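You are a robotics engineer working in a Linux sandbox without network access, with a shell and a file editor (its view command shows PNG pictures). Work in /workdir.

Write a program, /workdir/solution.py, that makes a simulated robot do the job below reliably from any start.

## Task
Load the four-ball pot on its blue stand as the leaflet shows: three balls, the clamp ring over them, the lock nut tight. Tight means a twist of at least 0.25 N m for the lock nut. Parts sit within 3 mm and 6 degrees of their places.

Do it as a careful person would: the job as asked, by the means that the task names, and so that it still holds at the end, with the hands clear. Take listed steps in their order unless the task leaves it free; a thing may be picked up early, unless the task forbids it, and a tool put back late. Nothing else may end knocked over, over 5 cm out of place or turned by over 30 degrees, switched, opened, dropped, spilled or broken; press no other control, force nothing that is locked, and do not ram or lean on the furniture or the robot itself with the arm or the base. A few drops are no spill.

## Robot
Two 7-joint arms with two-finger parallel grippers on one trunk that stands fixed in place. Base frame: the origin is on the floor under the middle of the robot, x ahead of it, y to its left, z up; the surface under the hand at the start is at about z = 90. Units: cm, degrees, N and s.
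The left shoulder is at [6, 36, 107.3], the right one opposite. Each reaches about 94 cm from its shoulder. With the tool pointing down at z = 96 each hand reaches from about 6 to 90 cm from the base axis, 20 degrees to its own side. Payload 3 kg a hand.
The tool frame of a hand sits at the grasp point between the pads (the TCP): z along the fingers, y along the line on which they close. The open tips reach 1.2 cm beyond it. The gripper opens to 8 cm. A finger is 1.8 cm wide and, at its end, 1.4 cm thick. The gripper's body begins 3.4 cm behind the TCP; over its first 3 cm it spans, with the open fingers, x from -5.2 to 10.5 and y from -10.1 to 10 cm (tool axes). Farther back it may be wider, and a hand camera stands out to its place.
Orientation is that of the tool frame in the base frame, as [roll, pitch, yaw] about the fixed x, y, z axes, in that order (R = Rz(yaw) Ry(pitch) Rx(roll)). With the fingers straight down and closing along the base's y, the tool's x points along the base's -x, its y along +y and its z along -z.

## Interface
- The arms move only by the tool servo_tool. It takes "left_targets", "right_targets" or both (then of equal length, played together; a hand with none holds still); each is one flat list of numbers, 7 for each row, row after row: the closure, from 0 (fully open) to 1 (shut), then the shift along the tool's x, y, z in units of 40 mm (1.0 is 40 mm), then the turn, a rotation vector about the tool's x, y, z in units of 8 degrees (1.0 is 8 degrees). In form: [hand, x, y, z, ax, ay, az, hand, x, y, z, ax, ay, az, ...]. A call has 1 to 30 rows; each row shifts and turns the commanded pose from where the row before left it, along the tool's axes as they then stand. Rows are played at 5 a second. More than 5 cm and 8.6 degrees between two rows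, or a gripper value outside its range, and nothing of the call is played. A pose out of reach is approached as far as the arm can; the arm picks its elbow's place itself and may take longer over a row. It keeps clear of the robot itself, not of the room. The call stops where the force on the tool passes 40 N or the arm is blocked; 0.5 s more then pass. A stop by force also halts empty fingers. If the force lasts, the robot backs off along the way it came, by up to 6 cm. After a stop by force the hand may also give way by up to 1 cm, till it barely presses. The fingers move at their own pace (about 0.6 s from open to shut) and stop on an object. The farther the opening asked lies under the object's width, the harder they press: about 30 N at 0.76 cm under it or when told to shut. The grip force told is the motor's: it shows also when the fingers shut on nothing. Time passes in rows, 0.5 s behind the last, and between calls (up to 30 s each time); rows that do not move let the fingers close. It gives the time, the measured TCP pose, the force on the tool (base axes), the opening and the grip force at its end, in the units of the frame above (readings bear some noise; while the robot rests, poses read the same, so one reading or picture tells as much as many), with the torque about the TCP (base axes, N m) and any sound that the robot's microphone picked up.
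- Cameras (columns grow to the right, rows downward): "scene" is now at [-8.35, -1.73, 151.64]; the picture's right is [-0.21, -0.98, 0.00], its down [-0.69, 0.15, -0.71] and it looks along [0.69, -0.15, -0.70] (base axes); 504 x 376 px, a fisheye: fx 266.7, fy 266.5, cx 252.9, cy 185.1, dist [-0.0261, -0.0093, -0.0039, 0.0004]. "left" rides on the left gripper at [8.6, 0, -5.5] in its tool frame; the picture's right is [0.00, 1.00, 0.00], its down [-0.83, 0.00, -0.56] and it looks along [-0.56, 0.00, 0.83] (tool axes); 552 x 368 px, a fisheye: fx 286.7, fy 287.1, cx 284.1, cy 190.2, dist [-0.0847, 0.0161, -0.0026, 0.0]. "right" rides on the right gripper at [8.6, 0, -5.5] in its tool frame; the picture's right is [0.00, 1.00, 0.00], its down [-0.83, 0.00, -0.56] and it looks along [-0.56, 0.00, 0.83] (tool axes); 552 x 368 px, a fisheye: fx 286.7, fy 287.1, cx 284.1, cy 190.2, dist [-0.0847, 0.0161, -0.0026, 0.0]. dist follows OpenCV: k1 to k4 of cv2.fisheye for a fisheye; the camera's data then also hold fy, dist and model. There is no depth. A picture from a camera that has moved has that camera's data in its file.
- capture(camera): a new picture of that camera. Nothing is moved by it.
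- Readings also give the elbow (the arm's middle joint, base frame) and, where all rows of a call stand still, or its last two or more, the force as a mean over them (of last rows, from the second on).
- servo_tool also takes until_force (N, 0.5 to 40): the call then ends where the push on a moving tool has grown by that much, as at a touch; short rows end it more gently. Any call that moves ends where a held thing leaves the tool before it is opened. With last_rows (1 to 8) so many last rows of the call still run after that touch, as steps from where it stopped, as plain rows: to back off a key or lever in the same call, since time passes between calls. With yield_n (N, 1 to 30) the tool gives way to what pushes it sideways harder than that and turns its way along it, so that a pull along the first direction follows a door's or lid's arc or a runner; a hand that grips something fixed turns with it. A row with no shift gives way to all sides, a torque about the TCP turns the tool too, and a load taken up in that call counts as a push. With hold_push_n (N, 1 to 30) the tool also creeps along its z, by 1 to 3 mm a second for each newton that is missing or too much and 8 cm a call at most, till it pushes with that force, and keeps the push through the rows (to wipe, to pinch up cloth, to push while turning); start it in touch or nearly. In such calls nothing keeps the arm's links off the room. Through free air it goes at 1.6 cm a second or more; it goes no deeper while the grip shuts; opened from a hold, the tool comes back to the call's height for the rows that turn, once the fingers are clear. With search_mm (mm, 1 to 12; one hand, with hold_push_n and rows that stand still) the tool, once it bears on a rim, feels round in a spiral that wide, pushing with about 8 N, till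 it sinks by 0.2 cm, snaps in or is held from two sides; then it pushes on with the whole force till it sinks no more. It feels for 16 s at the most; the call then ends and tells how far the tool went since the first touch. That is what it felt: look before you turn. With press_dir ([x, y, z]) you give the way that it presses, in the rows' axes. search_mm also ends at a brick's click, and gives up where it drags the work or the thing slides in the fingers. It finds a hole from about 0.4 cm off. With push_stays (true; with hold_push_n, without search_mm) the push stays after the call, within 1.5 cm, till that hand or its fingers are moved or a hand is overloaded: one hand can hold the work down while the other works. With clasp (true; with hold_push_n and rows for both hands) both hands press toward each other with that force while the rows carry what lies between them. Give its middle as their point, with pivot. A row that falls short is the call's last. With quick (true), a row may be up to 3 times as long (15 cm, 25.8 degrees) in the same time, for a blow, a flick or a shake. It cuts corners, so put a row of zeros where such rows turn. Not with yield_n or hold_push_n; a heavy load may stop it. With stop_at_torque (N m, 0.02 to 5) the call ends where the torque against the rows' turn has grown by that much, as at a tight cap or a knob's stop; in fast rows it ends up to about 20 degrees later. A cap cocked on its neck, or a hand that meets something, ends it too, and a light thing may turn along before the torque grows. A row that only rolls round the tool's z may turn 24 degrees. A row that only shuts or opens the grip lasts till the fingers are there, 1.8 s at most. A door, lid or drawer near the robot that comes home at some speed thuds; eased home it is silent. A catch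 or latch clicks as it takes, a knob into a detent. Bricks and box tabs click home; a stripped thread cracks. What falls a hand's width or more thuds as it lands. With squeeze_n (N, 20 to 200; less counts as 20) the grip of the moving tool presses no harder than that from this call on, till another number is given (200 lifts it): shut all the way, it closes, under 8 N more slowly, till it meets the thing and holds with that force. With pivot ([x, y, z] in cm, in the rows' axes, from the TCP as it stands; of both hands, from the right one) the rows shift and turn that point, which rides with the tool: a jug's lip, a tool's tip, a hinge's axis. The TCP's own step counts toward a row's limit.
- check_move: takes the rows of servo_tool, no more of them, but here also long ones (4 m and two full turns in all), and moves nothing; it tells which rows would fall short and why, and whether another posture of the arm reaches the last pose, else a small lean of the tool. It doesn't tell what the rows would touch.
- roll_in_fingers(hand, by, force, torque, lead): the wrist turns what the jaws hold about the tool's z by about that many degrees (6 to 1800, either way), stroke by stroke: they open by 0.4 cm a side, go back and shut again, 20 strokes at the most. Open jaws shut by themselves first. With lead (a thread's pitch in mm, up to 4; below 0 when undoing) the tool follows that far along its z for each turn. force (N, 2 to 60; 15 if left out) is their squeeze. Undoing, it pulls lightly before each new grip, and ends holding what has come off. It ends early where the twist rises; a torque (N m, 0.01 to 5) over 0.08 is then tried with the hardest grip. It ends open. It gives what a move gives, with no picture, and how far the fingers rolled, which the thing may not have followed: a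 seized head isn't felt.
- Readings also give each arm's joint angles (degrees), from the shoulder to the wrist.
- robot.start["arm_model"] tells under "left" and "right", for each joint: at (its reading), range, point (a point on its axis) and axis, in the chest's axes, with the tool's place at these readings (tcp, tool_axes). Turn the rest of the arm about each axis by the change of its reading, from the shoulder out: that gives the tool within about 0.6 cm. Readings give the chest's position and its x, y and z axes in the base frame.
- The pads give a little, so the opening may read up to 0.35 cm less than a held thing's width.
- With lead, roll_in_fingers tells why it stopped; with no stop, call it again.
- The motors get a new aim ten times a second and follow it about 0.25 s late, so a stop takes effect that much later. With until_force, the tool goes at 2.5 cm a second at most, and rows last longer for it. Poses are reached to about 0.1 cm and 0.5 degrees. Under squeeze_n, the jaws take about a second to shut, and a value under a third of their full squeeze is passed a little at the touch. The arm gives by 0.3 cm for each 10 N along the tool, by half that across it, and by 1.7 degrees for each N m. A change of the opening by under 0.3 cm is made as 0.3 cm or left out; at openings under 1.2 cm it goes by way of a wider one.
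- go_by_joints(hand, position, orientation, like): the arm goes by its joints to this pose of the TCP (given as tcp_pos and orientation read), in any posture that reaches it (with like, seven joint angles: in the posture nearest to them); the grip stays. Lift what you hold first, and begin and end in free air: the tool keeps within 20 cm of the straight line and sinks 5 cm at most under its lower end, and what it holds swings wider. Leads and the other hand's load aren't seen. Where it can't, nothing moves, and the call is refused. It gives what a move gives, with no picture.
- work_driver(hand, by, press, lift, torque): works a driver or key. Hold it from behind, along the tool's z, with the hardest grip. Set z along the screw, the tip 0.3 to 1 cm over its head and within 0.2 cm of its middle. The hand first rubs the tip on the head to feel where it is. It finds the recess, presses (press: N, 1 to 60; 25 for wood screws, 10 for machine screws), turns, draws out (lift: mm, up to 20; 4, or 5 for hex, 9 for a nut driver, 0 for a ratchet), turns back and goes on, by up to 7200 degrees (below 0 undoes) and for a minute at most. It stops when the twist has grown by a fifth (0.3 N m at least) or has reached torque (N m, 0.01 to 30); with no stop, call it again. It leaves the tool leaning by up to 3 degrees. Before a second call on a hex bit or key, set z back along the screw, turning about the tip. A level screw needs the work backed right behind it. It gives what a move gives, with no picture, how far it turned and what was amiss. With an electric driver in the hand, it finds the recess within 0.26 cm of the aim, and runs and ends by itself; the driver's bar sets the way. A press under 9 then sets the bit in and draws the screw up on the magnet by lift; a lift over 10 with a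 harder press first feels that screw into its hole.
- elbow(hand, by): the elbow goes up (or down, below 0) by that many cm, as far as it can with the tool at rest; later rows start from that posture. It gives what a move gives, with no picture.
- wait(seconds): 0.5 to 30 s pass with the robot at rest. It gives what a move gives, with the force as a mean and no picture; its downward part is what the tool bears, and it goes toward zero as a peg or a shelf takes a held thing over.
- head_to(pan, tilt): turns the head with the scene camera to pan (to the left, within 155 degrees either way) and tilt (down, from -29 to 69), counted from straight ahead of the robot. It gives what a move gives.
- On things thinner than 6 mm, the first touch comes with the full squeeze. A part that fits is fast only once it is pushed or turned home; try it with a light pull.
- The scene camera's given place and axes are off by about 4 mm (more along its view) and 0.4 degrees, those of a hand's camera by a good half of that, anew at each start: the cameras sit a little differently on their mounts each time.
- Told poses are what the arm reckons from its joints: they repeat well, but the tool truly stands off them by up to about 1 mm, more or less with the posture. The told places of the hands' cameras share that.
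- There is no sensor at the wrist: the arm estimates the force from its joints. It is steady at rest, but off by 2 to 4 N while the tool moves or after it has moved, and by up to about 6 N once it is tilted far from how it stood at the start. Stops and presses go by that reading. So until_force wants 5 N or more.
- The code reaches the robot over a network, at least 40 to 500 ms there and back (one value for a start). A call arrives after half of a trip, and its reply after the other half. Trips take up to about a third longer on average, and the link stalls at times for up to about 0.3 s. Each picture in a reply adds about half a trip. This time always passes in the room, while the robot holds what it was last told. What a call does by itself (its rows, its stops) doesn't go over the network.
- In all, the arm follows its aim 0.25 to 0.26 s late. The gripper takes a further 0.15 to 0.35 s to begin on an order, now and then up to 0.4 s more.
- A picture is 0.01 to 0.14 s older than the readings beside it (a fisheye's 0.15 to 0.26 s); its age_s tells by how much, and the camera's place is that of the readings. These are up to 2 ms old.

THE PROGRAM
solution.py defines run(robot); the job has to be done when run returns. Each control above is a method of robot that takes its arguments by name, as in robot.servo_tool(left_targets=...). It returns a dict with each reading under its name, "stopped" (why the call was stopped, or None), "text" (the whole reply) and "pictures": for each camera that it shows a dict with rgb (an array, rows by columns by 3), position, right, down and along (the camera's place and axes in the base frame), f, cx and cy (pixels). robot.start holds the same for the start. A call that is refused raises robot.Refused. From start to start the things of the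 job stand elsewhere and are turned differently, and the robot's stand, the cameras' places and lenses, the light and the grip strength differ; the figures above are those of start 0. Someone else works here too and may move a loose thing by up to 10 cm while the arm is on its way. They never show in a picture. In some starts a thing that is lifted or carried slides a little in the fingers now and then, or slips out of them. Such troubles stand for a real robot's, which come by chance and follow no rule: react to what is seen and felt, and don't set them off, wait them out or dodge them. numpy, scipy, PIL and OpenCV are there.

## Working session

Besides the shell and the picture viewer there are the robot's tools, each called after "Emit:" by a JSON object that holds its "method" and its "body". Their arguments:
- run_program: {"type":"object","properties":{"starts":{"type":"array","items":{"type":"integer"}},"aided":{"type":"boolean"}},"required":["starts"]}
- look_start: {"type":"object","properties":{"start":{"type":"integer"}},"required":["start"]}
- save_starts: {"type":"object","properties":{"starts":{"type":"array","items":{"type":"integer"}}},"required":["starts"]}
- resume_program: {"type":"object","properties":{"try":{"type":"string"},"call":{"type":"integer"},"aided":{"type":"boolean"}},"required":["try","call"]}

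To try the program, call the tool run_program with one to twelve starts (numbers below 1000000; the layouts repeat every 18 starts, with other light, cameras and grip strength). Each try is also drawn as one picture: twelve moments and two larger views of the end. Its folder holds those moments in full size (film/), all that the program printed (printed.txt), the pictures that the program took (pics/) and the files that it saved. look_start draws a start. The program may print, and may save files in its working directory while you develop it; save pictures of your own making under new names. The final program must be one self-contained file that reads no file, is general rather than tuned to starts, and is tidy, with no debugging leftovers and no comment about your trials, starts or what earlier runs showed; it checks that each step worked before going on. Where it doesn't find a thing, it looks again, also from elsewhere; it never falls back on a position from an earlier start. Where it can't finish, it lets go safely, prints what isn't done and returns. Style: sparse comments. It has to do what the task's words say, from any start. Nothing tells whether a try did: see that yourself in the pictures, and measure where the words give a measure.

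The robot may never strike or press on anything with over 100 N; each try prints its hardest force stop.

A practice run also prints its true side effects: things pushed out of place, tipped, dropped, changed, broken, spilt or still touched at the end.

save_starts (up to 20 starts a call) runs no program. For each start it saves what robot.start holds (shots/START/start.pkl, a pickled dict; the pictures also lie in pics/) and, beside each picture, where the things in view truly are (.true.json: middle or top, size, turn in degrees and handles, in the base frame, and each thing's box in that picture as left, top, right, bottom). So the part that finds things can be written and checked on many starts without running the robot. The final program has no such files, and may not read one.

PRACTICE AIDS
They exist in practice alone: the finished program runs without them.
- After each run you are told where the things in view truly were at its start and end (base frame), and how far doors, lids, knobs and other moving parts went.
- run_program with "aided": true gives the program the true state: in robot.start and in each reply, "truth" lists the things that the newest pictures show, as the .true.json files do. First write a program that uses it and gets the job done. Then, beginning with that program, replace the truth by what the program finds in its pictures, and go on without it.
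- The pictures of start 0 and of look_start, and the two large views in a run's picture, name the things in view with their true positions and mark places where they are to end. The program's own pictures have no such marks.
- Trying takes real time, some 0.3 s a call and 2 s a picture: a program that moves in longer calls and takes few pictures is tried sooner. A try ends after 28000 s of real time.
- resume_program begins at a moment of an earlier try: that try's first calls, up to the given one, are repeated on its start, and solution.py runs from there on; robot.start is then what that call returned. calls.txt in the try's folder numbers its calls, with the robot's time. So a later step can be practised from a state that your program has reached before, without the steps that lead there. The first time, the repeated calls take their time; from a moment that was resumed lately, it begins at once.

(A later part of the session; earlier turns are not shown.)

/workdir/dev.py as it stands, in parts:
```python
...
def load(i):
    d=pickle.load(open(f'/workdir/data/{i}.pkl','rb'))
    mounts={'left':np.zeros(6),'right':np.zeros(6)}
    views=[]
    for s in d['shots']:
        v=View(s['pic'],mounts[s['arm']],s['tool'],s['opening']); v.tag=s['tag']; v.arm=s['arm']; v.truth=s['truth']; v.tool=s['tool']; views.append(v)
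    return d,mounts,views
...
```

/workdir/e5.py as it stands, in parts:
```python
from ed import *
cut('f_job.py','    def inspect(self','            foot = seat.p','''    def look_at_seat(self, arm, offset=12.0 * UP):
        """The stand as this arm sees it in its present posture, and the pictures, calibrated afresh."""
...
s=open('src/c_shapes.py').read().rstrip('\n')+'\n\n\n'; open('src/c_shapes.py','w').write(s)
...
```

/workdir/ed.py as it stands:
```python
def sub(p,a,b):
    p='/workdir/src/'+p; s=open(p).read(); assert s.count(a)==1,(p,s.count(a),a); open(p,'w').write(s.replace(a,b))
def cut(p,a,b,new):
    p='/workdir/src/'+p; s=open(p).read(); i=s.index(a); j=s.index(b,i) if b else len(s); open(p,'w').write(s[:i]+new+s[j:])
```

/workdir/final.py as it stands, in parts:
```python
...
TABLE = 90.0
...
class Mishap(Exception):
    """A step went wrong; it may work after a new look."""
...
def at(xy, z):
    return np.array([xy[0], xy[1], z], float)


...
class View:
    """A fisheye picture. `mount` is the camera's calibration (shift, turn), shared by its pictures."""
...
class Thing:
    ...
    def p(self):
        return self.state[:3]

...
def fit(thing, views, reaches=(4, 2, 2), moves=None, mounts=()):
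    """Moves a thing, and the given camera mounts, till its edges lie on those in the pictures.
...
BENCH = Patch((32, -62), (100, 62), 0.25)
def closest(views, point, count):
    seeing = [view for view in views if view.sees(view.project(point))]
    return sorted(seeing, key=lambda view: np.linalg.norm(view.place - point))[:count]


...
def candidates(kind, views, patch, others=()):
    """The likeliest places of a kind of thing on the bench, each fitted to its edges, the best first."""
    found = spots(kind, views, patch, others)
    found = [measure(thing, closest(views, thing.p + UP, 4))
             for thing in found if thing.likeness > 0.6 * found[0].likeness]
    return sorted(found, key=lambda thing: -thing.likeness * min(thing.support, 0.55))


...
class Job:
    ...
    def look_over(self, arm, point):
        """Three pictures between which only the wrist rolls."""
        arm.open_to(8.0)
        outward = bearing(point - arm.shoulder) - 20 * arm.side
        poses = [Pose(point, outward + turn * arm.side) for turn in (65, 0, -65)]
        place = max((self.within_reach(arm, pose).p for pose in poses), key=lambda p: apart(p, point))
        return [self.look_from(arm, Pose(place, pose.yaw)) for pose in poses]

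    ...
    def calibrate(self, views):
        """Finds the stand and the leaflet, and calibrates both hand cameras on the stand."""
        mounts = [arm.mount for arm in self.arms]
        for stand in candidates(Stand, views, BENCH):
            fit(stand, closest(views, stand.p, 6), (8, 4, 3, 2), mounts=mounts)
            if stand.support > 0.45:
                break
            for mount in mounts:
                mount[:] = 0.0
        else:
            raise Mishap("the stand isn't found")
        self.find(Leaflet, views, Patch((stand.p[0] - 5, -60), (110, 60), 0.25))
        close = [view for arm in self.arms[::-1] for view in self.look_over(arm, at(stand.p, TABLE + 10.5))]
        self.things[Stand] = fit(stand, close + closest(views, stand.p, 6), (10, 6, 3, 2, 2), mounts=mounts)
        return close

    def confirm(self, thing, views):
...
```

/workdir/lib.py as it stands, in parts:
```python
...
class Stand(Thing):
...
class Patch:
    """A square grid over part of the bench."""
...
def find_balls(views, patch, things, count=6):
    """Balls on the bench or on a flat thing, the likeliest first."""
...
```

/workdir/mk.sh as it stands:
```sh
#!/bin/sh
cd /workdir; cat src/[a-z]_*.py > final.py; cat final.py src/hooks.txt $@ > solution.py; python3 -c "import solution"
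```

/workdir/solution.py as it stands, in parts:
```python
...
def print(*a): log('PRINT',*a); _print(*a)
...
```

```bash
cd /workdir && cat > e8.py <<'EOF'
from ed import *
sub('f_job.py','''        close = [view for arm in self.arms[::-1] for view in self.look_over(arm, at(stand.p, TABLE + 10.5))]
        self.things[Stand] = fit(stand, close + closest(views, stand.p, 6), (10, 6, 3, 2, 2), mounts=mounts)
        return close
''','''        close = []
        for arm in self.arms[::-1]:
            close += self.look_over(arm, at(stand.p, TABLE + 10.5))
            if fit(stand, close[-3:], (10, 6, 3, 2, 2), mounts=[arm.mount]).support < 0.45:
                raise Mishap(f"the {arm.name} camera doesn't show the stand clearly")
        self.things[Stand] = fit(stand, close)
        return close
''')
sub('f_job.py','''        """Finds the stand and the leaflet, and calibrates both hand cameras on the stand."""''',
'''        """Finds the stand and the leaflet. Each hand camera is then calibrated alone, as the arms disagree a little."""''')
EOF
python3 e8.py; ./mk.sh; awk 'length>120' final.py; cat > t42.py <<'EOF'
from dev import *
import glob
for f in sorted(glob.glob('runs/043_*')+glob.glob('runs/044_*')):
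    f=f[5:]
    try: R=pickle.load(open(f'/workdir/runs/{f}/rec.pkl','rb'))
    except Exception as e: continue
    r=[r for r in R if r['tag']=='calib']
    if not r: continue
    r=r[0]; m={'left':np.zeros(6),'right':np.zeros(6)}
    V=[View(s['pic'],m[s['arm']],s['tool'],s['opening']) for s in r['views']]
    views,close=V[:8],V[8:]; mounts=[m['left'],m['right']]
    st=candidates(Stand,views,BENCH)[0]; fit(st,closest(views,st.p,6),(8,4,3,2),mounts=mounts); out=[f,round(st.support,2)]
    for k,a in enumerate(('right','left')):
        fit(st,close[3*k:3*k+3],(10,6,3,2,2),mounts=[m[a]]); out+=[a,round(st.support,2),st.p[:2].round(2),m[a].round(2).tolist()]
    fit(st,close); out+=[round(st.support,2),st.p[:2].round(2)]
    print(*out,flush=True)
EOF
timeout 500 python3 t42.py
```

```text
043_start102 0.82 right 0.8 [65.09  3.97] [-0.09, -0.04, -0.26, 0.11, 0.07, 0.04] left 0.83 [65.04  4.12] [0.19, 0.38, -0.11, 0.05, 0.07, 0.02] 0.6 [65.05  4.08]
043_start117 0.78 right 0.79 [65.03 -6.12] [-0.04, -0.0, 0.5, -0.19, 0.36, 0.03] left 0.81 [65.01 -5.89] [0.18, 0.17, 0.05, -0.04, 0.08, 0.02] 0.57 [65.02 -5.91]
043_start200 0.78 right 0.81 [65.1   8.94] [-0.04, -0.02, 0.14, -0.15, -0.01, 0.0] left 0.83 [64.96  9.06] [-0.18, 0.2, -0.07, 0.09, 0.13, 0.06] 0.57 [64.99  9.02]
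043_start202 0.78 right 0.84 [69.96  9.04] [0.13, -0.11, 0.35, -0.4, 0.07, 0.03] left 0.85 [69.85  9.03] [-0.09, -0.01, -0.52, 0.0, 0.03, 0.07] 0.67 [69.92  9.03]
043_start207 0.79 right 0.76 [65.06 -5.98] [-0.02, -0.27, 0.17, 0.04, 0.09, 0.03] left 0.81 [64.92 -6.05] [-0.12, 0.28, -0.19, 0.14, 0.08, 0.32] 0.58 [64.98 -6.02]
043_start211 0.72 right 0.83 [70.02 -6.13] [0.06, 0.05, 0.23, -0.12, 0.68, 0.02] left 0.8 [70.01 -5.86] [0.05, -0.0, 0.64, 0.24, 0.48, 0.06] 0.56 [70.01 -5.87]
```

```bash
cd /workdir && cat > e9.py <<'EOF'
from ed import *
sub('f_job.py','''        close = []
        for arm in self.arms[::-1]:''','''        close, seen = [], []
        for arm in self.arms[::-1]:''')
sub('f_job.py','''        self.things[Stand] = fit(stand, close)
''','''            seen.append(stand.state.copy())
        stand.state[:] = np.mean(seen, 0)
        self.things[Stand] = stand
''')
EOF
python3 e9.py; ./mk.sh; cat > t43.py <<'EOF'
from dev import *
import glob
for f in sorted(glob.glob('runs/043_*')+glob.glob('runs/046_*')):
    f=f[5:]
    R=pickle.load(open(f'/workdir/runs/{f}/rec.pkl','rb'))
    r=[r for r in R if r['tag']=='calib'][0]; m={'left':np.zeros(6),'right':np.zeros(6)}
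    V=[View(s['pic'],m[s['arm']],s['tool'],s['opening']) for s in r['views']]
    for s in r['views']: m[s['arm']][:]=s['mount']
    st=Stand(r['state'][:3],r['state'][3]); out=[f[4:]]
    for mode in (0,1):
        if mode:
            for k,a in enumerate(('right','left')): fit(st,V[8+3*k:11+3*k],(10,6,3,2,2),mounts=[m[a]])
        th=[st]+candidates(Leaflet,V,Patch((st.p[0] - 5, -60), (110, 60), 0.25),[st])[:1]
        for K in (Nut,Rest,Ring,Pot): th+=candidates(K,V,BENCH,th)[:1]
        b=find_balls(V,BENCH,th,5)
        out+=['|']+['%.2f'%t.support for t in th[1:]]+['b']+['%.1f'%x.likeness for x in b]
    print(*out,flush=True)
EOF
timeout 570 python3 t43.py
```

```text
start102 | 0.61 0.68 0.80 0.90 0.70 b 1.3 1.2 1.0 0.4 0.4 | 0.65 0.76 0.78 0.88 0.60 b 1.3 1.2 1.0 0.5 0.4
start117 | 0.53 0.69 0.74 0.72 0.55 b 1.2 1.0 0.9 0.6 0.5 | 0.48 0.77 0.74 0.82 0.64 b 1.2 1.0 0.9 0.6 0.5
start200 | 0.70 0.71 0.71 0.68 0.63 b 0.9 0.8 0.7 0.6 0.4 | 0.62 0.60 0.59 0.69 0.54 b 0.9 0.9 0.7 0.6 0.4
start202 | 0.69 0.72 0.88 0.90 0.69 b 1.4 1.1 0.7 0.3 0.3 | 0.58 0.65 0.77 0.80 0.61 b 1.4 1.1 0.8 0.4 0.3
start207 | 0.55 0.71 0.80 0.81 0.47 b 1.1 0.9 0.7 0.6 0.5 | 0.49 0.69 0.77 0.82 0.46 b 1.1 0.9 0.7 0.6 0.3
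start211 | 0.59 0.52 0.77 0.79 0.55 b 1.1 0.9 0.9 0.5 0.4 | 0.65 0.51 0.80 0.72 0.50 b 1.1 0.9 0.8 0.4 0.4
start103 | 0.51 0.58 0.73 0.85 0.62 b 0.9 0.9 0.8 0.3 0.3 | 0.53 0.57 0.63 0.76 0.63 b 0.9 0.8 0.8 0.3 0.3
start110 | 0.64 0.74 0.79 0.65 0.69 b 1.4 1.3 1.3 1.3 1.2 | 0.61 0.65 0.80 0.69 0.70 b 1.3 1.1 1.1 0.4 0.4
start117 | 0.58 0.67 0.76 0.71 0.55 b 1.2 0.9 0.8 0.7 0.5 | 0.52 0.73 0.76 0.78 0.62 b 1.2 0.9 0.9 0.7 0.4
start122 | 0.65 0.85 0.89 0.57 0.75 b 1.4 1.2 1.0 0.4 0.4 | 0.53 0.78 0.78 0.53 0.72 b 1.4 1.2 1.1 0.4 0.3
start200 | 0.69 0.72 0.74 0.75 0.64 b 0.9 0.8 0.8 0.6 0.4 | 0.66 0.64 0.61 0.79 0.59 b 0.9 0.9 0.8 0.6 0.4
start206 | 0.62 0.65 0.81 0.81 0.65 b 1.1 1.1 1.0 0.3 0.2 | 0.57 0.61 0.75 0.77 0.63 b 1.1 1.1 1.0 0.9 0.6
start209 | 0.81 0.52 0.77 0.65 0.61 b 0.9 0.9 0.8 0.7 0.6 | 0.85 0.68 0.70 0.60 0.65 b 0.9 0.9 0.8 0.6 0.5
start211 | 0.62 0.51 0.80 0.76 0.53 b 1.1 0.9 0.9 0.5 0.5 | 0.66 0.49 0.79 0.77 0.52 b 1.1 1.0 0.9 0.5 0.5
```

Emit:
{"method": "run_program", "body": {"starts": [117,211,200,103,209,207], "aided": true}}

```text
start 117: the program ran to its end; ended at 750 s after 429 calls; force stops 0; side effects: none; picture: runs/047_start117/film.png
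truly, at the start (base frame, cm): ball pot middle [52.6, -26.5, 91.8], turned 82.0 degrees; test ball middle [69.1, -4.7, 91.8], turned 52.0 degrees; test ball middle [65.9, -14.8, 91.8], turned 170.0 degrees; test ball middle [77.2, -18.4, 90.6], turned -88.0 degrees; clamp ring middle [66.6, 22.1, 91.0], turned 172.0 degrees; lock nut middle [82.0, -37.6, 91.0], turned -3.0 degrees; ball rest middle [59.0, 13.0, 91.0], turned -90.0 degrees; filter funnel middle [66.8, -49.5, 93.7], turned -90.0 degrees; yellow membrane cassette middle [57.6, -51.5, 90.5], turned -90.0 degrees; filter funnel middle [66.4, -57.0, 93.7], turned -90.0 degrees; blue membrane cassette middle [57.0, -58.0, 90.5], turned -90.0 degrees; filter funnel middle [66.0, -64.5, 93.7], turned -90.0 degrees; red membrane cassette middle [58.2, -64.5, 90.5], turned -90.0 degrees; four-ball pot leaflet middle [90.7, -6.9, 103.3], turned -94.0 degrees
truly, at the end (base frame, cm): ball pot middle [65.0, -10.9, 93.0], turned -91.0 degrees; clamp ring middle [65.1, -6.0, 94.7], turned 172.0 degrees; lock nut middle [65.1, -6.0, 95.2], turned -18.0 degrees; computer mouse middle [43.0, 62.8, 91.9], turned -95.0 degrees; yellow membrane cassette middle [57.6, -51.5, 90.5], turned -90.0 degrees; blue membrane cassette middle [57.0, -58.0, 90.5], turned -90.0 degrees; filter funnel middle [66.8, -49.5, 93.7], turned -90.0 degrees; red membrane cassette middle [58.2, -64.5, 90.5], turned -90.0 degrees; filter funnel middle [66.4, -57.0, 93.7], turned -90.0 degrees; filter funnel middle [66.0, -64.5, 93.7], turned -90.0 degrees
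While seating the pot: the pot is no longer where it was seen.
While setting the lock nut on: the lock nut has slipped out of the fingers.
The lock nut bears 0.56 N m.
Done.

start 211: the program ran to its end; ended at 841 s after 445 calls; force stops 0; side effects: none; picture: runs/047_start211/film.png
truly, at the start (base frame, cm): ball pot middle [70.7, -27.2, 91.8], turned 3.0 degrees; test ball middle [54.4, 17.6, 90.6], turned -49.0 degrees; test ball middle [69.0, -4.4, 91.8], turned 171.0 degrees; test ball middle [68.8, -7.9, 91.8], turned 63.0 degrees; clamp ring middle [74.9, 26.3, 91.0], turned 8.0 degrees; lock nut middle [55.8, -9.8, 91.0], turned 119.0 degrees; filter funnel middle [71.8, -49.5, 93.7], turned -90.0 degrees; yellow membrane cassette middle [62.6, -51.5, 90.5], turned -90.0 degrees; ball rest middle [64.0, 13.0, 91.0], turned -90.0 degrees; filter funnel middle [71.4, -57.0, 93.7], turned -90.0 degrees; blue membrane cassette middle [62.0, -58.0, 90.5], turned -90.0 degrees; filter funnel middle [71.0, -64.5, 93.7], turned -90.0 degrees; red membrane cassette middle [63.2, -64.5, 90.5], turned -90.0 degrees
truly, at the end (base frame, cm): ball pot middle [70.0, -10.9, 93.0], turned -91.0 degrees; clamp ring middle [70.1, -6.1, 94.7], turned 3.0 degrees; lock nut middle [70.1, -6.1, 95.2], turned 103.0 degrees; computer mouse middle [48.0, 62.8, 91.9], turned -95.0 degrees; yellow membrane cassette middle [62.6, -51.5, 90.5], turned -90.0 degrees; blue membrane cassette middle [62.0, -58.0, 90.5], turned -90.0 degrees; filter funnel middle [71.8, -49.5, 93.7], turned -90.0 degrees; red membrane cassette middle [63.2, -64.5, 90.5], turned -90.0 degrees; filter funnel middle [71.4, -57.0, 93.7], turned -90.0 degrees
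While seating the pot: the fingers haven't closed on the ball.
While fitting the clamp ring: the clamp ring is no longer where it was seen.
The lock nut bears 0.69 N m.
Done.

start 200: the program ran to its end; ended at 480 s after 264 calls; force stops 0; side effects: none; picture: runs/047_start200/film.png
truly, at the start (base frame, cm): ball pot middle [56.6, -15.8, 91.8], turned -64.0 degrees; test ball middle [49.6, 34.5, 90.6], turned -43.0 degrees; clamp ring middle [53.3, 7.7, 91.0], turned -133.0 degrees; lock nut middle [67.1, 21.6, 91.0], turned -161.0 degrees; ball rest middle [59.0, 28.0, 91.0], turned -90.0 degrees; filter funnel middle [66.8, -34.5, 93.7], turned -90.0 degrees; yellow membrane cassette middle [57.6, -36.5, 90.5], turned -90.0 degrees; filter funnel middle [66.4, -42.0, 93.7], turned -90.0 degrees; blue membrane cassette middle [57.0, -43.0, 90.5], turned -90.0 degrees; filter funnel middle [66.0, -49.5, 93.7], turned -90.0 degrees; red membrane cassette middle [58.2, -49.5, 90.5], turned -90.0 degrees
truly, at the end (base frame, cm): ball pot middle [65.0, 4.1, 93.0], turned -91.0 degrees; test ball middle [65.4, 8.3, 93.8], turned -75.0 degrees; test ball middle [64.4, 9.0, 93.8], turned -49.0 degrees; clamp ring middle [65.1, 9.0, 94.7], turned -134.0 degrees; lock nut middle [65.1, 9.0, 95.2], turned -179.0 degrees; blue membrane cassette middle [57.0, -43.0, 90.5], turned -90.0 degrees; red membrane cassette middle [58.2, -49.5, 90.5], turned -90.0 degrees; yellow membrane cassette middle [57.6, -36.5, 90.5], turned -90.0 degrees; filter funnel middle [66.4, -42.0, 93.7], turned -90.0 degrees; filter funnel middle [66.0, -49.5, 93.7], turned -90.0 degrees; ball rest middle [59.0, 28.0, 91.0], turned -90.0 degrees; filter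 funnel middle [66.8, -34.5, 93.7], turned -90.0 degrees; computer mouse middle [43.0, 77.8, 91.9], turned -95.0 degrees
The lock nut bears 0.68 N m.
Done.

start 103: the program ran to its end; ended at 1018 s after 443 calls; force stops 0; side effects: none; picture: runs/047_start103/film.png
truly, at the start (base frame, cm): ball pot middle [70.7, -27.2, 91.8], turned 3.0 degrees; test ball middle [54.4, 17.6, 90.6], turned -49.0 degrees; test ball middle [69.0, -4.4, 91.8], turned 171.0 degrees; test ball middle [68.8, -7.9, 91.8], turned 63.0 degrees; clamp ring middle [74.9, 26.3, 91.0], turned 8.0 degrees; lock nut middle [55.8, -9.8, 91.0], turned 119.0 degrees; ball rest middle [64.0, 13.0, 91.0], turned -90.0 degrees
truly, at the end (base frame, cm): ball pot middle [70.0, -10.9, 93.0], turned -91.0 degrees; clamp ring middle [70.1, -6.1, 94.7], turned 5.0 degrees; lock nut middle [70.1, -6.1, 95.2], turned 101.0 degrees; computer mouse middle [48.0, 62.8, 91.9], turned -95.0 degrees; yellow membrane cassette middle [62.6, -51.5, 90.5], turned -90.0 degrees; blue membrane cassette middle [62.0, -58.0, 90.5], turned -90.0 degrees; filter funnel middle [71.8, -49.5, 93.7], turned -90.0 degrees; red membrane cassette middle [63.2, -64.5, 90.5], turned -90.0 degrees; filter funnel middle [71.4, -57.0, 93.7], turned -90.0 degrees
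While seating the pot: the fingers haven't closed on the ball.
While fitting the clamp ring: the clamp ring can't be taken where it lies.
The lock nut bears 0.52 N m.
Done.

start 209: the program ran to its end; ended at 604 s after 270 calls; force stops 0; side effects: none; picture: runs/047_start209/film.png
truly, at the start (base frame, cm): ball pot middle [53.7, -19.2, 91.8], turned -62.0 degrees; test ball middle [67.0, 26.5, 90.6], turned -55.0 degrees; test ball middle [73.1, 3.8, 90.6], turned 97.0 degrees; test ball middle [55.8, 15.4, 90.6], turned -46.0 degrees; clamp ring middle [71.0, 13.0, 91.0], turned 111.0 degrees; lock nut middle [44.9, 0.5, 91.0], turned -41.0 degrees; ball rest middle [54.0, 23.0, 91.0], turned -90.0 degrees; filter funnel middle [61.8, -39.5, 93.7], turned -90.0 degrees; yellow membrane cassette middle [52.6, -41.5, 90.5], turned -90.0 degrees; filter funnel middle [61.4, -47.0, 93.7], turned -90.0 degrees; blue membrane cassette middle [52.0, -48.0, 90.5], turned -90.0 degrees; filter funnel middle [61.0, -54.5, 93.7], turned -90.0 degrees; red membrane cassette middle [53.2, -54.5, 90.5], turned -90.0 degrees
truly, at the end (base frame, cm): ball pot middle [60.0, -0.8, 93.0], turned -91.0 degrees; test ball middle [60.4, 3.4, 93.8], turned -73.0 degrees; test ball middle [59.4, 4.2, 93.8], turned 110.0 degrees; clamp ring middle [60.1, 4.1, 94.7], turned 111.0 degrees; lock nut middle [60.1, 4.1, 95.2], turned -56.0 degrees; blue membrane cassette middle [52.0, -48.0, 90.5], turned -90.0 degrees; yellow membrane cassette middle [52.6, -41.5, 90.5], turned -90.0 degrees; red membrane cassette middle [53.2, -54.5, 90.5], turned -90.0 degrees; filter funnel middle [61.4, -47.0, 93.7], turned -90.0 degrees; filter funnel middle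 [61.8, -39.5, 93.7], turned -90.0 degrees; filter funnel middle [61.0, -54.5, 93.7], turned -90.0 degrees; ball rest middle [54.0, 23.0, 91.0], turned -90.0 degrees; computer mouse middle [38.0, 72.8, 91.9], turned -95.0 degrees
The lock nut bears 0.66 N m.
Done.

start 207: the program ran to its end; ended at 770 s after 410 calls; force stops 0; side effects: none; picture: runs/047_start207/film.png
truly, at the start (base frame, cm): ball pot middle [52.6, -26.5, 91.8], turned 82.0 degrees; test ball middle [69.1, -4.7, 91.8], turned 52.0 degrees; test ball middle [65.9, -14.8, 91.8], turned 170.0 degrees; test ball middle [77.2, -18.4, 90.6], turned -88.0 degrees; clamp ring middle [66.6, 22.1, 91.0], turned 172.0 degrees; lock nut middle [82.0, -37.6, 91.0], turned -3.0 degrees; filter funnel middle [66.8, -49.5, 93.7], turned -90.0 degrees; ball rest middle [59.0, 13.0, 91.0], turned -90.0 degrees; yellow membrane cassette middle [57.6, -51.5, 90.5], turned -90.0 degrees; filter funnel middle [66.4, -57.0, 93.7], turned -90.0 degrees; blue membrane cassette middle [57.0, -58.0, 90.5], turned -90.0 degrees; filter funnel middle [66.0, -64.5, 93.7], turned -90.0 degrees; red membrane cassette middle [58.2, -64.5, 90.5], turned -90.0 degrees; four-ball pot leaflet middle [90.7, -6.9, 103.3], turned -94.0 degrees
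truly, at the end (base frame, cm): ball pot middle [65.0, -10.9, 93.0], turned -91.0 degrees; clamp ring middle [65.1, -6.1, 94.7], turned 171.0 degrees; lock nut middle [65.1, -6.1, 95.2], turned -20.0 degrees; computer mouse middle [43.0, 62.8, 91.9], turned -95.0 degrees; yellow membrane cassette middle [57.6, -51.5, 90.5], turned -90.0 degrees; blue membrane cassette middle [57.0, -58.0, 90.5], turned -90.0 degrees; filter funnel middle [66.8, -49.5, 93.7], turned -90.0 degrees; red membrane cassette middle [58.2, -64.5, 90.5], turned -90.0 degrees; filter funnel middle [66.4, -57.0, 93.7], turned -90.0 degrees; filter funnel middle [66.0, -64.5, 93.7], turned -90.0 degrees
While seating the pot: the pot is no longer where it was seen.
While loading the balls: no ball lies where one was seen.
The lock nut bears 0.76 N m.
Done.
```

```bash
cd /workdir && python3 stat2.py 047; for s in 211 103; do echo == $s; cut -c1-260 runs/047_start$s/log.txt | head -40; done; grep -n -B12 -A8 "can't be taken" runs/047_start103/log.txt | cut -c1-260
```

```text
047 21 look err mean/sd [0.02 0.04] [0.07 0.08] hops {'pot': [0, 6], 'clamp ring': [0, 7, 0, 1], 'lock nut': [0, 6]}
    [('start103', 'clamp ring', 'left', np.float64(0.12), np.float64(0.2)), ('start117', 'lock nut', 'right', np.float64(0.19), np.float64(0.23)), ('start209', 'clamp ring', 'left', np.float64(0.18), np.float64(0.17))]
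== 211
[5 9s]   call wait {'seconds': 0.5} stopped:  [37.98, -44.01, 117.99] F [0.3, 0.2, 1.1] M [0.07, 0.12, -0.21] op 7.99 {}
[8 12s]   call wait {'seconds': 0.5} stopped:  [37.98, -44.02, 117.99] F [-0.1, -0.6, 0.9] M [0.16, -0.08, -0.26] op 7.99 {}
[11 16s]   call wait {'seconds': 0.5} stopped:  [37.98, -44.0, 117.98] F [1.1, -1.1, 1.0] M [0.02, 0.03, -0.2] op 7.99 {}
[14 20s]   call wait {'seconds': 0.5} stopped:  [37.98, -44.01, 117.99] F [0.1, -1.7, 0.8] M [0.15, 0.01, -0.29] op 7.99 {}
[19 28s]   call wait {'seconds': 0.5} stopped:  [42.0, -28.02, 109.99] F [0.1, -1.1, 1.3] M [0.2, -0.14, -0.17] op 7.99 {}
[22 31s]   call wait {'seconds': 0.5} stopped:  [62.0, -27.91, 109.99] F [0.0, -0.4, 1.3] M [-0.04, -0.11, -0.17] op 7.99 {}
[25 35s]   call wait {'seconds': 0.5} stopped:  [61.91, -6.0, 109.98] F [1.0, 0.3, 0.9] M [0.05, -0.02, -0.04] op 7.99 {}
[28 38s]   call wait {'seconds': 0.5} stopped:  [42.07, -6.04, 110.04] F [0.5, 0.2, 2.0] M [0.2, 0.18, -0.13] op 7.99 {}
[32 46s]   call wait {'seconds': 0.5} stopped:  [69.84, -6.09, 100.44] F [0.2, 0.4, 0.7] M [0.12, 0.03, -0.27] op 7.99 {}
[35 50s]   call wait {'seconds': 0.5} stopped:  [69.96, -6.04, 100.55] F [0.2, -0.1, 0.7] M [-0.02, -0.02, -0.16] op 7.99 {}
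[38 54s]   call wait {'seconds': 0.5} stopped:  [69.86, -5.97, 100.53] F [-0.4, -0.9, 0.1] M [0.25, 0.03, -0.09] op 7.99 {}
[43 66s]   call wait {'seconds': 0.5} stopped:  [38.04, -44.06, 117.98] F [0.1, -0.7, 1.7] M [0.04, 0.0, -0.16] op 7.99 {}
[46 70s]   call wait {'seconds': 0.5} stopped:  [38.04, -44.07, 117.98] F [0.2, -0.7, 1.8] M [0.03, 0.01, -0.16] op 7.99 {}
[49 74s]   call wait {'seconds': 0.5} stopped:  [38.04, -44.07, 117.98] F [0.1, -0.8, 2.1] M [0.05, -0.1, -0.13] op 7.99 {}
[50 74s] calib [70.0, -5.99, 90.0, -89.83] 0.78 [[0.07, 0.01, 0.64, 0.25, 0.45, 0.0], [0.1, 0.04, 0.25, -0.11, 0.63, 0.02]] [0.42, 0.46, 0.44, 0.44, 0.39, 0.49, 0.64, 0.46, 0.69, 0.64, 0.46, 0.48]
[50 74s] survey {'thorough': False} ['nut(55.8,-9.9,90.0 t0 s0.51 l0.90)', 'rest(63.9,13.2,90.0 t0 s0.79 l0.42)', 'ring(74.8,26.5,90.0 t0 s0.75 l0.91)', 'pot(65.8,-27.5,90.0 t0 s0.52 l0.61)', 'ball(69.0,-4.2,91.2 t0 s0.00 l1.05)', 'ball(68.8,-7.8,91.2 t0 s0.00
[54 98s]   call wait {'seconds': 0.5} stopped:  [68.89, -4.17, 103.94] F [0.9, 1.2, 0.4] M [0.01, 0.04, -0.18] op 7.99 {}
[57 101s]   call wait {'seconds': 0.5} stopped:  [69.04, -4.21, 98.56] F [-0.1, -1.2, 1.5] M [0.33, 0.09, -0.22] op 7.99 {}
[58 101s] confirm ball [69.0, -4.25, 91.2, 0.0] -> [68.94, -4.39, 91.2, 0.0] sup 0.0 TRUE [69.0, -4.4, 91.8] yaw 171.0 tilt 0 z [91.2, 92.5]
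[62 109s] descend [68.94, -4.39, 92.68] left -0.06 xy err [0.02, 0.01]
[64 116s] PRINT While seating the pot: the fingers haven't closed on the ball.
[69 127s]   call wait {'seconds': 0.5} stopped:  [37.84, -44.17, 117.87] F [-0.2, -1.2, 1.8] M [0.17, -0.18, -0.25] op 3.01 {}
[72 131s]   call wait {'seconds': 0.5} stopped:  [37.86, -44.15, 117.86] F [-0.3, -0.9, 2.3] M [-0.09, 0.01, -0.25] op 3.01 {}
[75 134s]   call wait {'seconds': 0.5} stopped:  [37.87, -44.14, 117.86] F [1.7, -0.9, 1.6] M [0.15, 0.19, -0.12] op 3.01 {}
[78 138s]   call wait {'seconds': 0.5} stopped:  [37.86, -44.14, 117.86] F [1.9, -0.4, 1.6] M [0.12, 0.15, -0.32] op 3.01 {}
[83 148s]   call wait {'seconds': 0.5} stopped:  [42.0, -28.03, 109.98] F [1.5, -0.6, 1.1] M [0.07, 0.13, -0.2] op 7.97 {}
[86 151s]   call wait {'seconds': 0.5} stopped:  [62.06, -28.04, 109.96] F [0.5, -1.0, 0.8] M [0.21, 0.05, -0.2] op 7.97 {}
[89 155s]   call wait {'seconds': 0.5} stopped:  [61.97, -6.01, 110.02] F [0.3, 0.0, 0.8] M [0.08, -0.15, -0.22] op 7.97 {}
[92 159s]   call wait {'seconds': 0.5} stopped:  [42.07, -6.04, 109.98] F [0.2, 0.8, 0.3] M [0.08, -0.08, -0.24] op 7.97 {}
[93 159s] survey {'thorough': False} ['nut(55.9,-9.8,90.0 t0 s0.62 l0.89)', 'rest(64.0,13.2,90.0 t0 s0.83 l0.40)', 'ring(74.9,26.4,90.0 t0 s0.76 l0.89)', 'pot(65.9,-27.5,90.0 t0 s0.60 l0.58)', 'ball(69.0,-4.2,91.2 t0 s0.00 l0.93)', 'ball(54.5,17.5,90.0 t0 s0.0
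[96 175s]   call wait {'seconds': 0.5} stopped:  [65.85, -27.45, 102.0] F [0.1, -0.6, 0.7] M [0.05, -0.05, -0.08] op 7.97 {}
[99 179s]   call wait {'seconds': 0.5} stopped:  [65.86, -27.44, 102.02] F [-0.6, 0.3, 2.0] M [-0.01, -0.09, -0.3] op 7.97 {}
[102 184s]   call wait {'seconds': 0.5} stopped:  [65.84, -27.49, 102.03] F [0.3, -0.9, 0.1] M [0.15, 0.29, -0.06] op 7.97 {}
[103 184s] lie pot near [66.1, -27.7, 91.8] -> [65.87, -27.54, 91.73] yaw 3 tilt 0 sup 0.61 TRUE-own [-0.02, 0.07, 0.05] yaw 3.0 tilt 0
[106 200s]   call wait {'seconds': 0.5} stopped:  [69.06, -4.3, 104.03] F [0.1, -1.3, 1.7] M [-0.06, 0.03, -0.09] op 7.97 {}
[109 204s]   call wait {'seconds': 0.5} stopped:  [69.02, -4.18, 98.5] F [0.6, -0.5, 1.3] M [0.2, -0.02, -0.06] op 7.97 {}
[110 204s] confirm ball [69.0, -4.25, 91.2, 0.0] -> [69.1, -4.55, 91.2, 0.0] sup 0.0 TRUE [69.1, -4.5, 91.8] yaw 178.0 tilt 38 z [90.8, 92.9]
[114 214s]   call servo_tool {'until_force': 6.0} stopped: stopped in row 10 (right hand): the force on the tool changed by as much as was asked; the [69.12, -4.63, 92.96] F [2.5, -1.6, 1.7] M [0.11, 0.09, -0.16] op 2.97 {}
[114 214s] descend [69.1, -4.55, 92.68] left 0.27 xy err [0.02, -0.08]
[115 216s] took ball right [69.11, -4.61, 92.96] yaw 30.0 lean [0.06, -0.31] op 1.12 offset [-0.02, 0.0, 1.12]
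== 103
[5 10s]   call wait {'seconds': 0.5} stopped:  [37.98, -43.96, 117.98] F [1.0, -0.4, -1.7] M [0.05, 0.03, 0.01] op 8.0 {}
[8 15s]   call wait {'seconds': 0.5} stopped:  [37.96, -43.96, 118.0] F [0.6, -0.1, -0.6] M [-0.06, -0.1, -0.1] op 8.0 {}
[11 20s]   call wait {'seconds': 0.5} stopped:  [37.96, -43.96, 117.99] F [1.1, -0.4, -0.7] M [0.0, -0.07, -0.11] op 8.0 {}
[14 24s]   call wait {'seconds': 0.5} stopped:  [37.96, -43.96, 118.0] F [1.0, 0.7, -0.6] M [0.06, 0.09, -0.08] op 8.0 {}
[19 34s]   call wait {'seconds': 0.5} stopped:  [42.0, -27.99, 109.98] F [-0.2, -0.4, -1.2] M [-0.11, -0.08, -0.05] op 8.0 {}
[22 38s]   call wait {'seconds': 0.5} stopped:  [62.02, -28.06, 110.01] F [-0.3, 0.3, 0.5] M [-0.02, -0.17, -0.02] op 8.0 {}
[25 43s]   call wait {'seconds': 0.5} stopped:  [62.02, -5.95, 109.96] F [0.5, -0.6, -1.0] M [0.11, -0.1, -0.07] op 8.0 {}
[28 48s]   call wait {'seconds': 0.5} stopped:  [42.01, -6.02, 110.08] F [0.9, 0.9, -0.8] M [-0.05, 0.1, -0.03] op 8.0 {}
[32 57s]   call wait {'seconds': 0.5} stopped:  [69.98, -6.22, 100.38] F [0.5, 0.3, -1.2] M [-0.07, 0.06, 0.01] op 8.0 {}
[35 62s]   call wait {'seconds': 0.5} stopped:  [70.04, -6.3, 100.62] F [0.2, 0.1, -1.3] M [0.03, -0.12, -0.01] op 8.0 {}
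[38 67s]   call wait {'seconds': 0.5} stopped:  [70.03, -6.33, 100.41] F [1.9, 0.5, -1.6] M [-0.01, 0.08, -0.11] op 8.0 {}
[43 81s]   call wait {'seconds': 0.5} stopped:  [38.1, -44.07, 117.99] F [-0.1, 0.3, -1.9] M [0.05, -0.08, 0.01] op 8.0 {}
[46 86s]   call wait {'seconds': 0.5} stopped:  [38.1, -44.07, 118.0] F [-0.2, 0.4, -2.2] M [0.08, -0.12, -0.01] op 8.0 {}
[49 91s]   call wait {'seconds': 0.5} stopped:  [38.1, -44.07, 118.0] F [0.5, 0.4, -2.0] M [0.0, -0.04, -0.04] op 8.0 {}
[50 91s] calib [70.04, -6.0, 90.0, -90.32] 0.83 [[0.24, -0.05, 0.06, 0.06, 0.07, 0.04], [0.31, -0.02, 0.05, 0.11, 0.17, 0.06]] [0.76, 0.77, 0.76, 0.81, 0.73, 0.81, 0.77, 0.7, 0.79, 0.54, 0.5, 0.51]
[50 91s] survey {'thorough': False} ['nut(55.8,-9.8,90.0 t0 s0.59 l0.91)', 'rest(64.1,13.0,90.0 t0 s0.69 l0.34)', 'ring(75.1,26.2,90.0 t0 s0.78 l0.91)', 'pot(65.8,-27.4,90.0 t0 s0.62 l0.61)', 'ball(69.0,-4.2,91.2 t0 s0.00 l0.94)', 'ball(68.8,-7.8,91.2 t0 s0.00
[54 117s]   call wait {'seconds': 0.5} stopped:  [69.01, -4.36, 103.9] F [-0.3, -0.3, -0.1] M [-0.06, -0.2, -0.05] op 8.0 {}
[57 121s]   call wait {'seconds': 0.5} stopped:  [69.02, -4.2, 98.64] F [1.1, 1.5, -0.5] M [-0.14, 0.06, 0.0] op 8.0 {}
[58 121s] confirm ball [69.0, -4.25, 91.2, 0.0] -> [68.86, -4.31, 91.2, 0.0] sup 0.0 TRUE [69.0, -4.4, 91.8] yaw 171.0 tilt 0 z [91.2, 92.5]
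[62 131s] descend [68.86, -4.31, 92.68] left -0.0 xy err [0.03, 0.06]
[64 139s] PRINT While seating the pot: the fingers haven't closed on the ball.
[69 150s]   call wait {'seconds': 0.5} stopped:  [37.82, -44.0, 118.07] F [-0.2, 0.9, -1.0] M [-0.1, -0.08, -0.08] op 3.0 {}
[72 155s]   call wait {'seconds': 0.5} stopped:  [37.85, -44.01, 118.1] F [-0.4, 1.5, -0.5] M [-0.16, -0.22, -0.02] op 3.0 {}
[75 160s]   call wait {'seconds': 0.5} stopped:  [37.85, -44.01, 118.1] F [-0.2, 0.3, -0.7] M [-0.04, -0.27, -0.01] op 3.0 {}
[78 164s]   call wait {'seconds': 0.5} stopped:  [37.86, -44.04, 118.08] F [-0.6, 0.9, -1.6] M [-0.03, -0.1, -0.03] op 3.0 {}
[83 174s]   call wait {'seconds': 0.5} stopped:  [42.02, -27.96, 110.08] F [-0.2, 1.0, -1.8] M [-0.06, -0.15, -0.12] op 7.96 {}
[86 179s]   call wait {'seconds': 0.5} stopped:  [62.04, -28.06, 110.0] F [0.1, 0.3, -0.4] M [-0.11, -0.09, -0.09] op 7.96 {}
[89 184s]   call wait {'seconds': 0.5} stopped:  [61.96, -5.99, 110.0] F [0.9, 0.7, -0.5] M [0.01, 0.02, -0.04] op 7.96 {}
[92 189s]   call wait {'seconds': 0.5} stopped:  [42.01, -6.03, 110.12] F [0.2, 1.0, -1.6] M [-0.14, -0.05, -0.09] op 7.96 {}
[93 189s] survey {'thorough': False} ['nut(55.8,-9.8,90.0 t0 s0.54 l0.87)', 'rest(64.1,13.0,90.0 t0 s0.82 l0.24)', 'ring(75.1,26.2,90.0 t0 s0.75 l0.90)', 'pot(65.8,-27.4,90.0 t0 s0.61 l0.59)', 'ball(69.0,-4.5,91.2 t0 s0.00 l0.84)', 'ball(54.5,17.5,90.0 t0 s0.0
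[96 206s]   call wait {'seconds': 0.5} stopped:  [65.82, -27.4, 101.93] F [0.0, 0.3, -1.8] M [0.02, -0.09, -0.1] op 7.96 {}
[99 212s]   call wait {'seconds': 0.5} stopped:  [65.82, -27.44, 102.04] F [0.8, 0.7, -1.5] M [-0.21, 0.07, -0.12] op 7.96 {}
[102 217s]   call wait {'seconds': 0.5} stopped:  [65.78, -27.39, 102.05] F [1.4, 0.4, -1.6] M [-0.09, 0.1, -0.02] op 7.96 {}
[103 217s] lie pot near [66.0, -27.7, 91.8] -> [65.78, -27.4, 91.83] yaw 3 tilt 2 sup 0.61 TRUE-own [0.07, -0.01, -0.04] yaw 3.0 tilt 0
[106 236s]   call wait {'seconds': 0.5} stopped:  [68.95, -4.53, 103.96] F [1.1, 0.4, -1.1] M [-0.08, -0.01, -0.03] op 7.96 {}
[109 240s]   call wait {'seconds': 0.5} stopped:  [69.05, -4.52, 98.54] F [-0.7, 1.3, 0.2] M [-0.13, -0.14, 0.04] op 7.96 {}
[110 240s] confirm ball [69.0, -4.5, 91.2, 0.0] -> [69.02, -4.48, 91.2, 0.0] sup 0.0 TRUE [69.1, -4.5, 91.8] yaw 179.0 tilt 36 z [90.8, 92.9]
[114 251s] descend [69.02, -4.48, 92.68] left 0.33 xy err [0.0, 0.02]
[115 254s] took ball right [69.1, -4.44, 93.01] yaw 29.8 lean [-0.3, -0.29] op 1.1 offset [0.09, 0.0, 1.17]
[117 258s]   call servo_tool {'until_force': 6.0} stopped: stopped in row 4 (right hand): the force on the tool changed by as much as was asked; the  [62.08, -4.47, 91.8] F [0.7, 1.0, 0.7] M [-0.14, -0.07, -0.08] op 1.1 {}
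103-[253 532s]   call wait {'seconds': 0.5} stopped:  [70.11, -6.04, 101.97] F [0.5, 1.5, -0.4] M [-0.18, 0.04, -0.07] op 7.98 {}
104-[254 532s] seen pot d [-0.05, 0.03, 0.07] [-90.09, 0.31, -0.3] sup 0.7 TRUE-own [0.02, 0.03, -0.04] yaw -90.0 tilt 0
105-[254 532s] balls in [[0.38, 0.87], [-0.81, 0.03], [0.31, -0.6]]
106-[258 544s]   call wait {'seconds': 0.5} stopped:  [38.04, -43.92, 118.04] F [0.7, 1.4, -0.2] M [-0.23, 0.07, -0.08] op 7.98 {}
107-[261 550s]   call wait {'seconds': 0.5} stopped:  [38.03, -43.92, 118.04] F [1.6, 0.8, -1.2] M [-0.11, 0.18, -0.07] op 7.98 {}
108-[264 555s]   call wait {'seconds': 0.5} stopped:  [38.04, -43.92, 118.04] F [0.7, 0.8, -1.1] M [-0.04, -0.09, 0.02] op 7.98 {}
109-[265 555s] lie clamp ring near [75.1, 26.2, 91.0] -> [75.02, 26.31, 91.07] yaw 3 tilt 0 sup 0.70 TRUE-own [-0.12, -0.01, -0.07] yaw 8.0 tilt 0
110-[268 566s]   call wait {'seconds': 0.5} stopped:  [38.05, -43.93, 118.04] F [0.0, 0.5, -0.9] M [0.0, -0.09, -0.11] op 7.98 {}
111-[271 571s]   call wait {'seconds': 0.5} stopped:  [38.05, -43.93, 118.04] F [0.5, 0.6, -0.5] M [-0.05, -0.11, -0.17] op 7.98 {}
112-[274 577s]   call wait {'seconds': 0.5} stopped:  [38.05, -43.93, 118.04] F [0.9, 1.8, 0.4] M [-0.17, -0.03, -0.19] op 7.98 {}
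113-[275 577s] seen pot d [0.1, 0.06, 0.02] [-90.37, -0.07, 0.17] sup 0.79 TRUE-own [-0.11, -0.01, -0.03] yaw -90.0 tilt 0
114-[275 577s] balls in [[-0.74, -0.04], [0.24, 0.66], [0.45, -0.6]]
115:[275 577s] PRINT While fitting the clamp ring: the clamp ring can't be taken where it lies.
116-[280 591s]   call wait {'seconds': 0.5} stopped:  [38.01, -44.08, 118.02] F [1.3, 1.0, -0.7] M [-0.02, 0.0, -0.05] op 7.98 {}
117-[283 596s]   call wait {'seconds': 0.5} stopped:  [38.01, -44.08, 118.02] F [0.2, 2.2, -1.6] M [-0.21, 0.06, -0.07] op 7.98 {}
118-[286 601s]   call wait {'seconds': 0.5} stopped:  [38.01, -44.08, 118.02] F [0.5, 1.2, 0.3] M [0.01, -0.05, -0.12] op 7.98 {}
119-[289 605s]   call wait {'seconds': 0.5} stopped:  [38.01, -44.09, 118.02] F [0.6, 2.4, -0.6] M [-0.32, 0.04, -0.09] op 7.98 {}
120-[294 615s]   call wait {'seconds': 0.5} stopped:  [42.01, -28.04, 109.95] F [1.0, 0.3, -1.7] M [-0.07, -0.12, -0.03] op 7.98 {}
121-[297 619s]   call wait {'seconds': 0.5} stopped:  [62.04, -28.0, 109.99] F [0.3, 1.9, -0.5] M [-0.28, -0.05, 0.02] op 7.98 {}
122-[300 624s]   call wait {'seconds': 0.5} stopped:  [62.07, -5.95, 109.96] F [0.5, 1.9, 0.1] M [-0.31, -0.03, -0.01] op 7.98 {}
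123-[303 629s]   call wait {'seconds': 0.5} stopped:  [41.98, -6.0, 109.93] F [1.5, 1.0, -0.5] M [-0.11, 0.0, -0.08] op 7.98 {}
```

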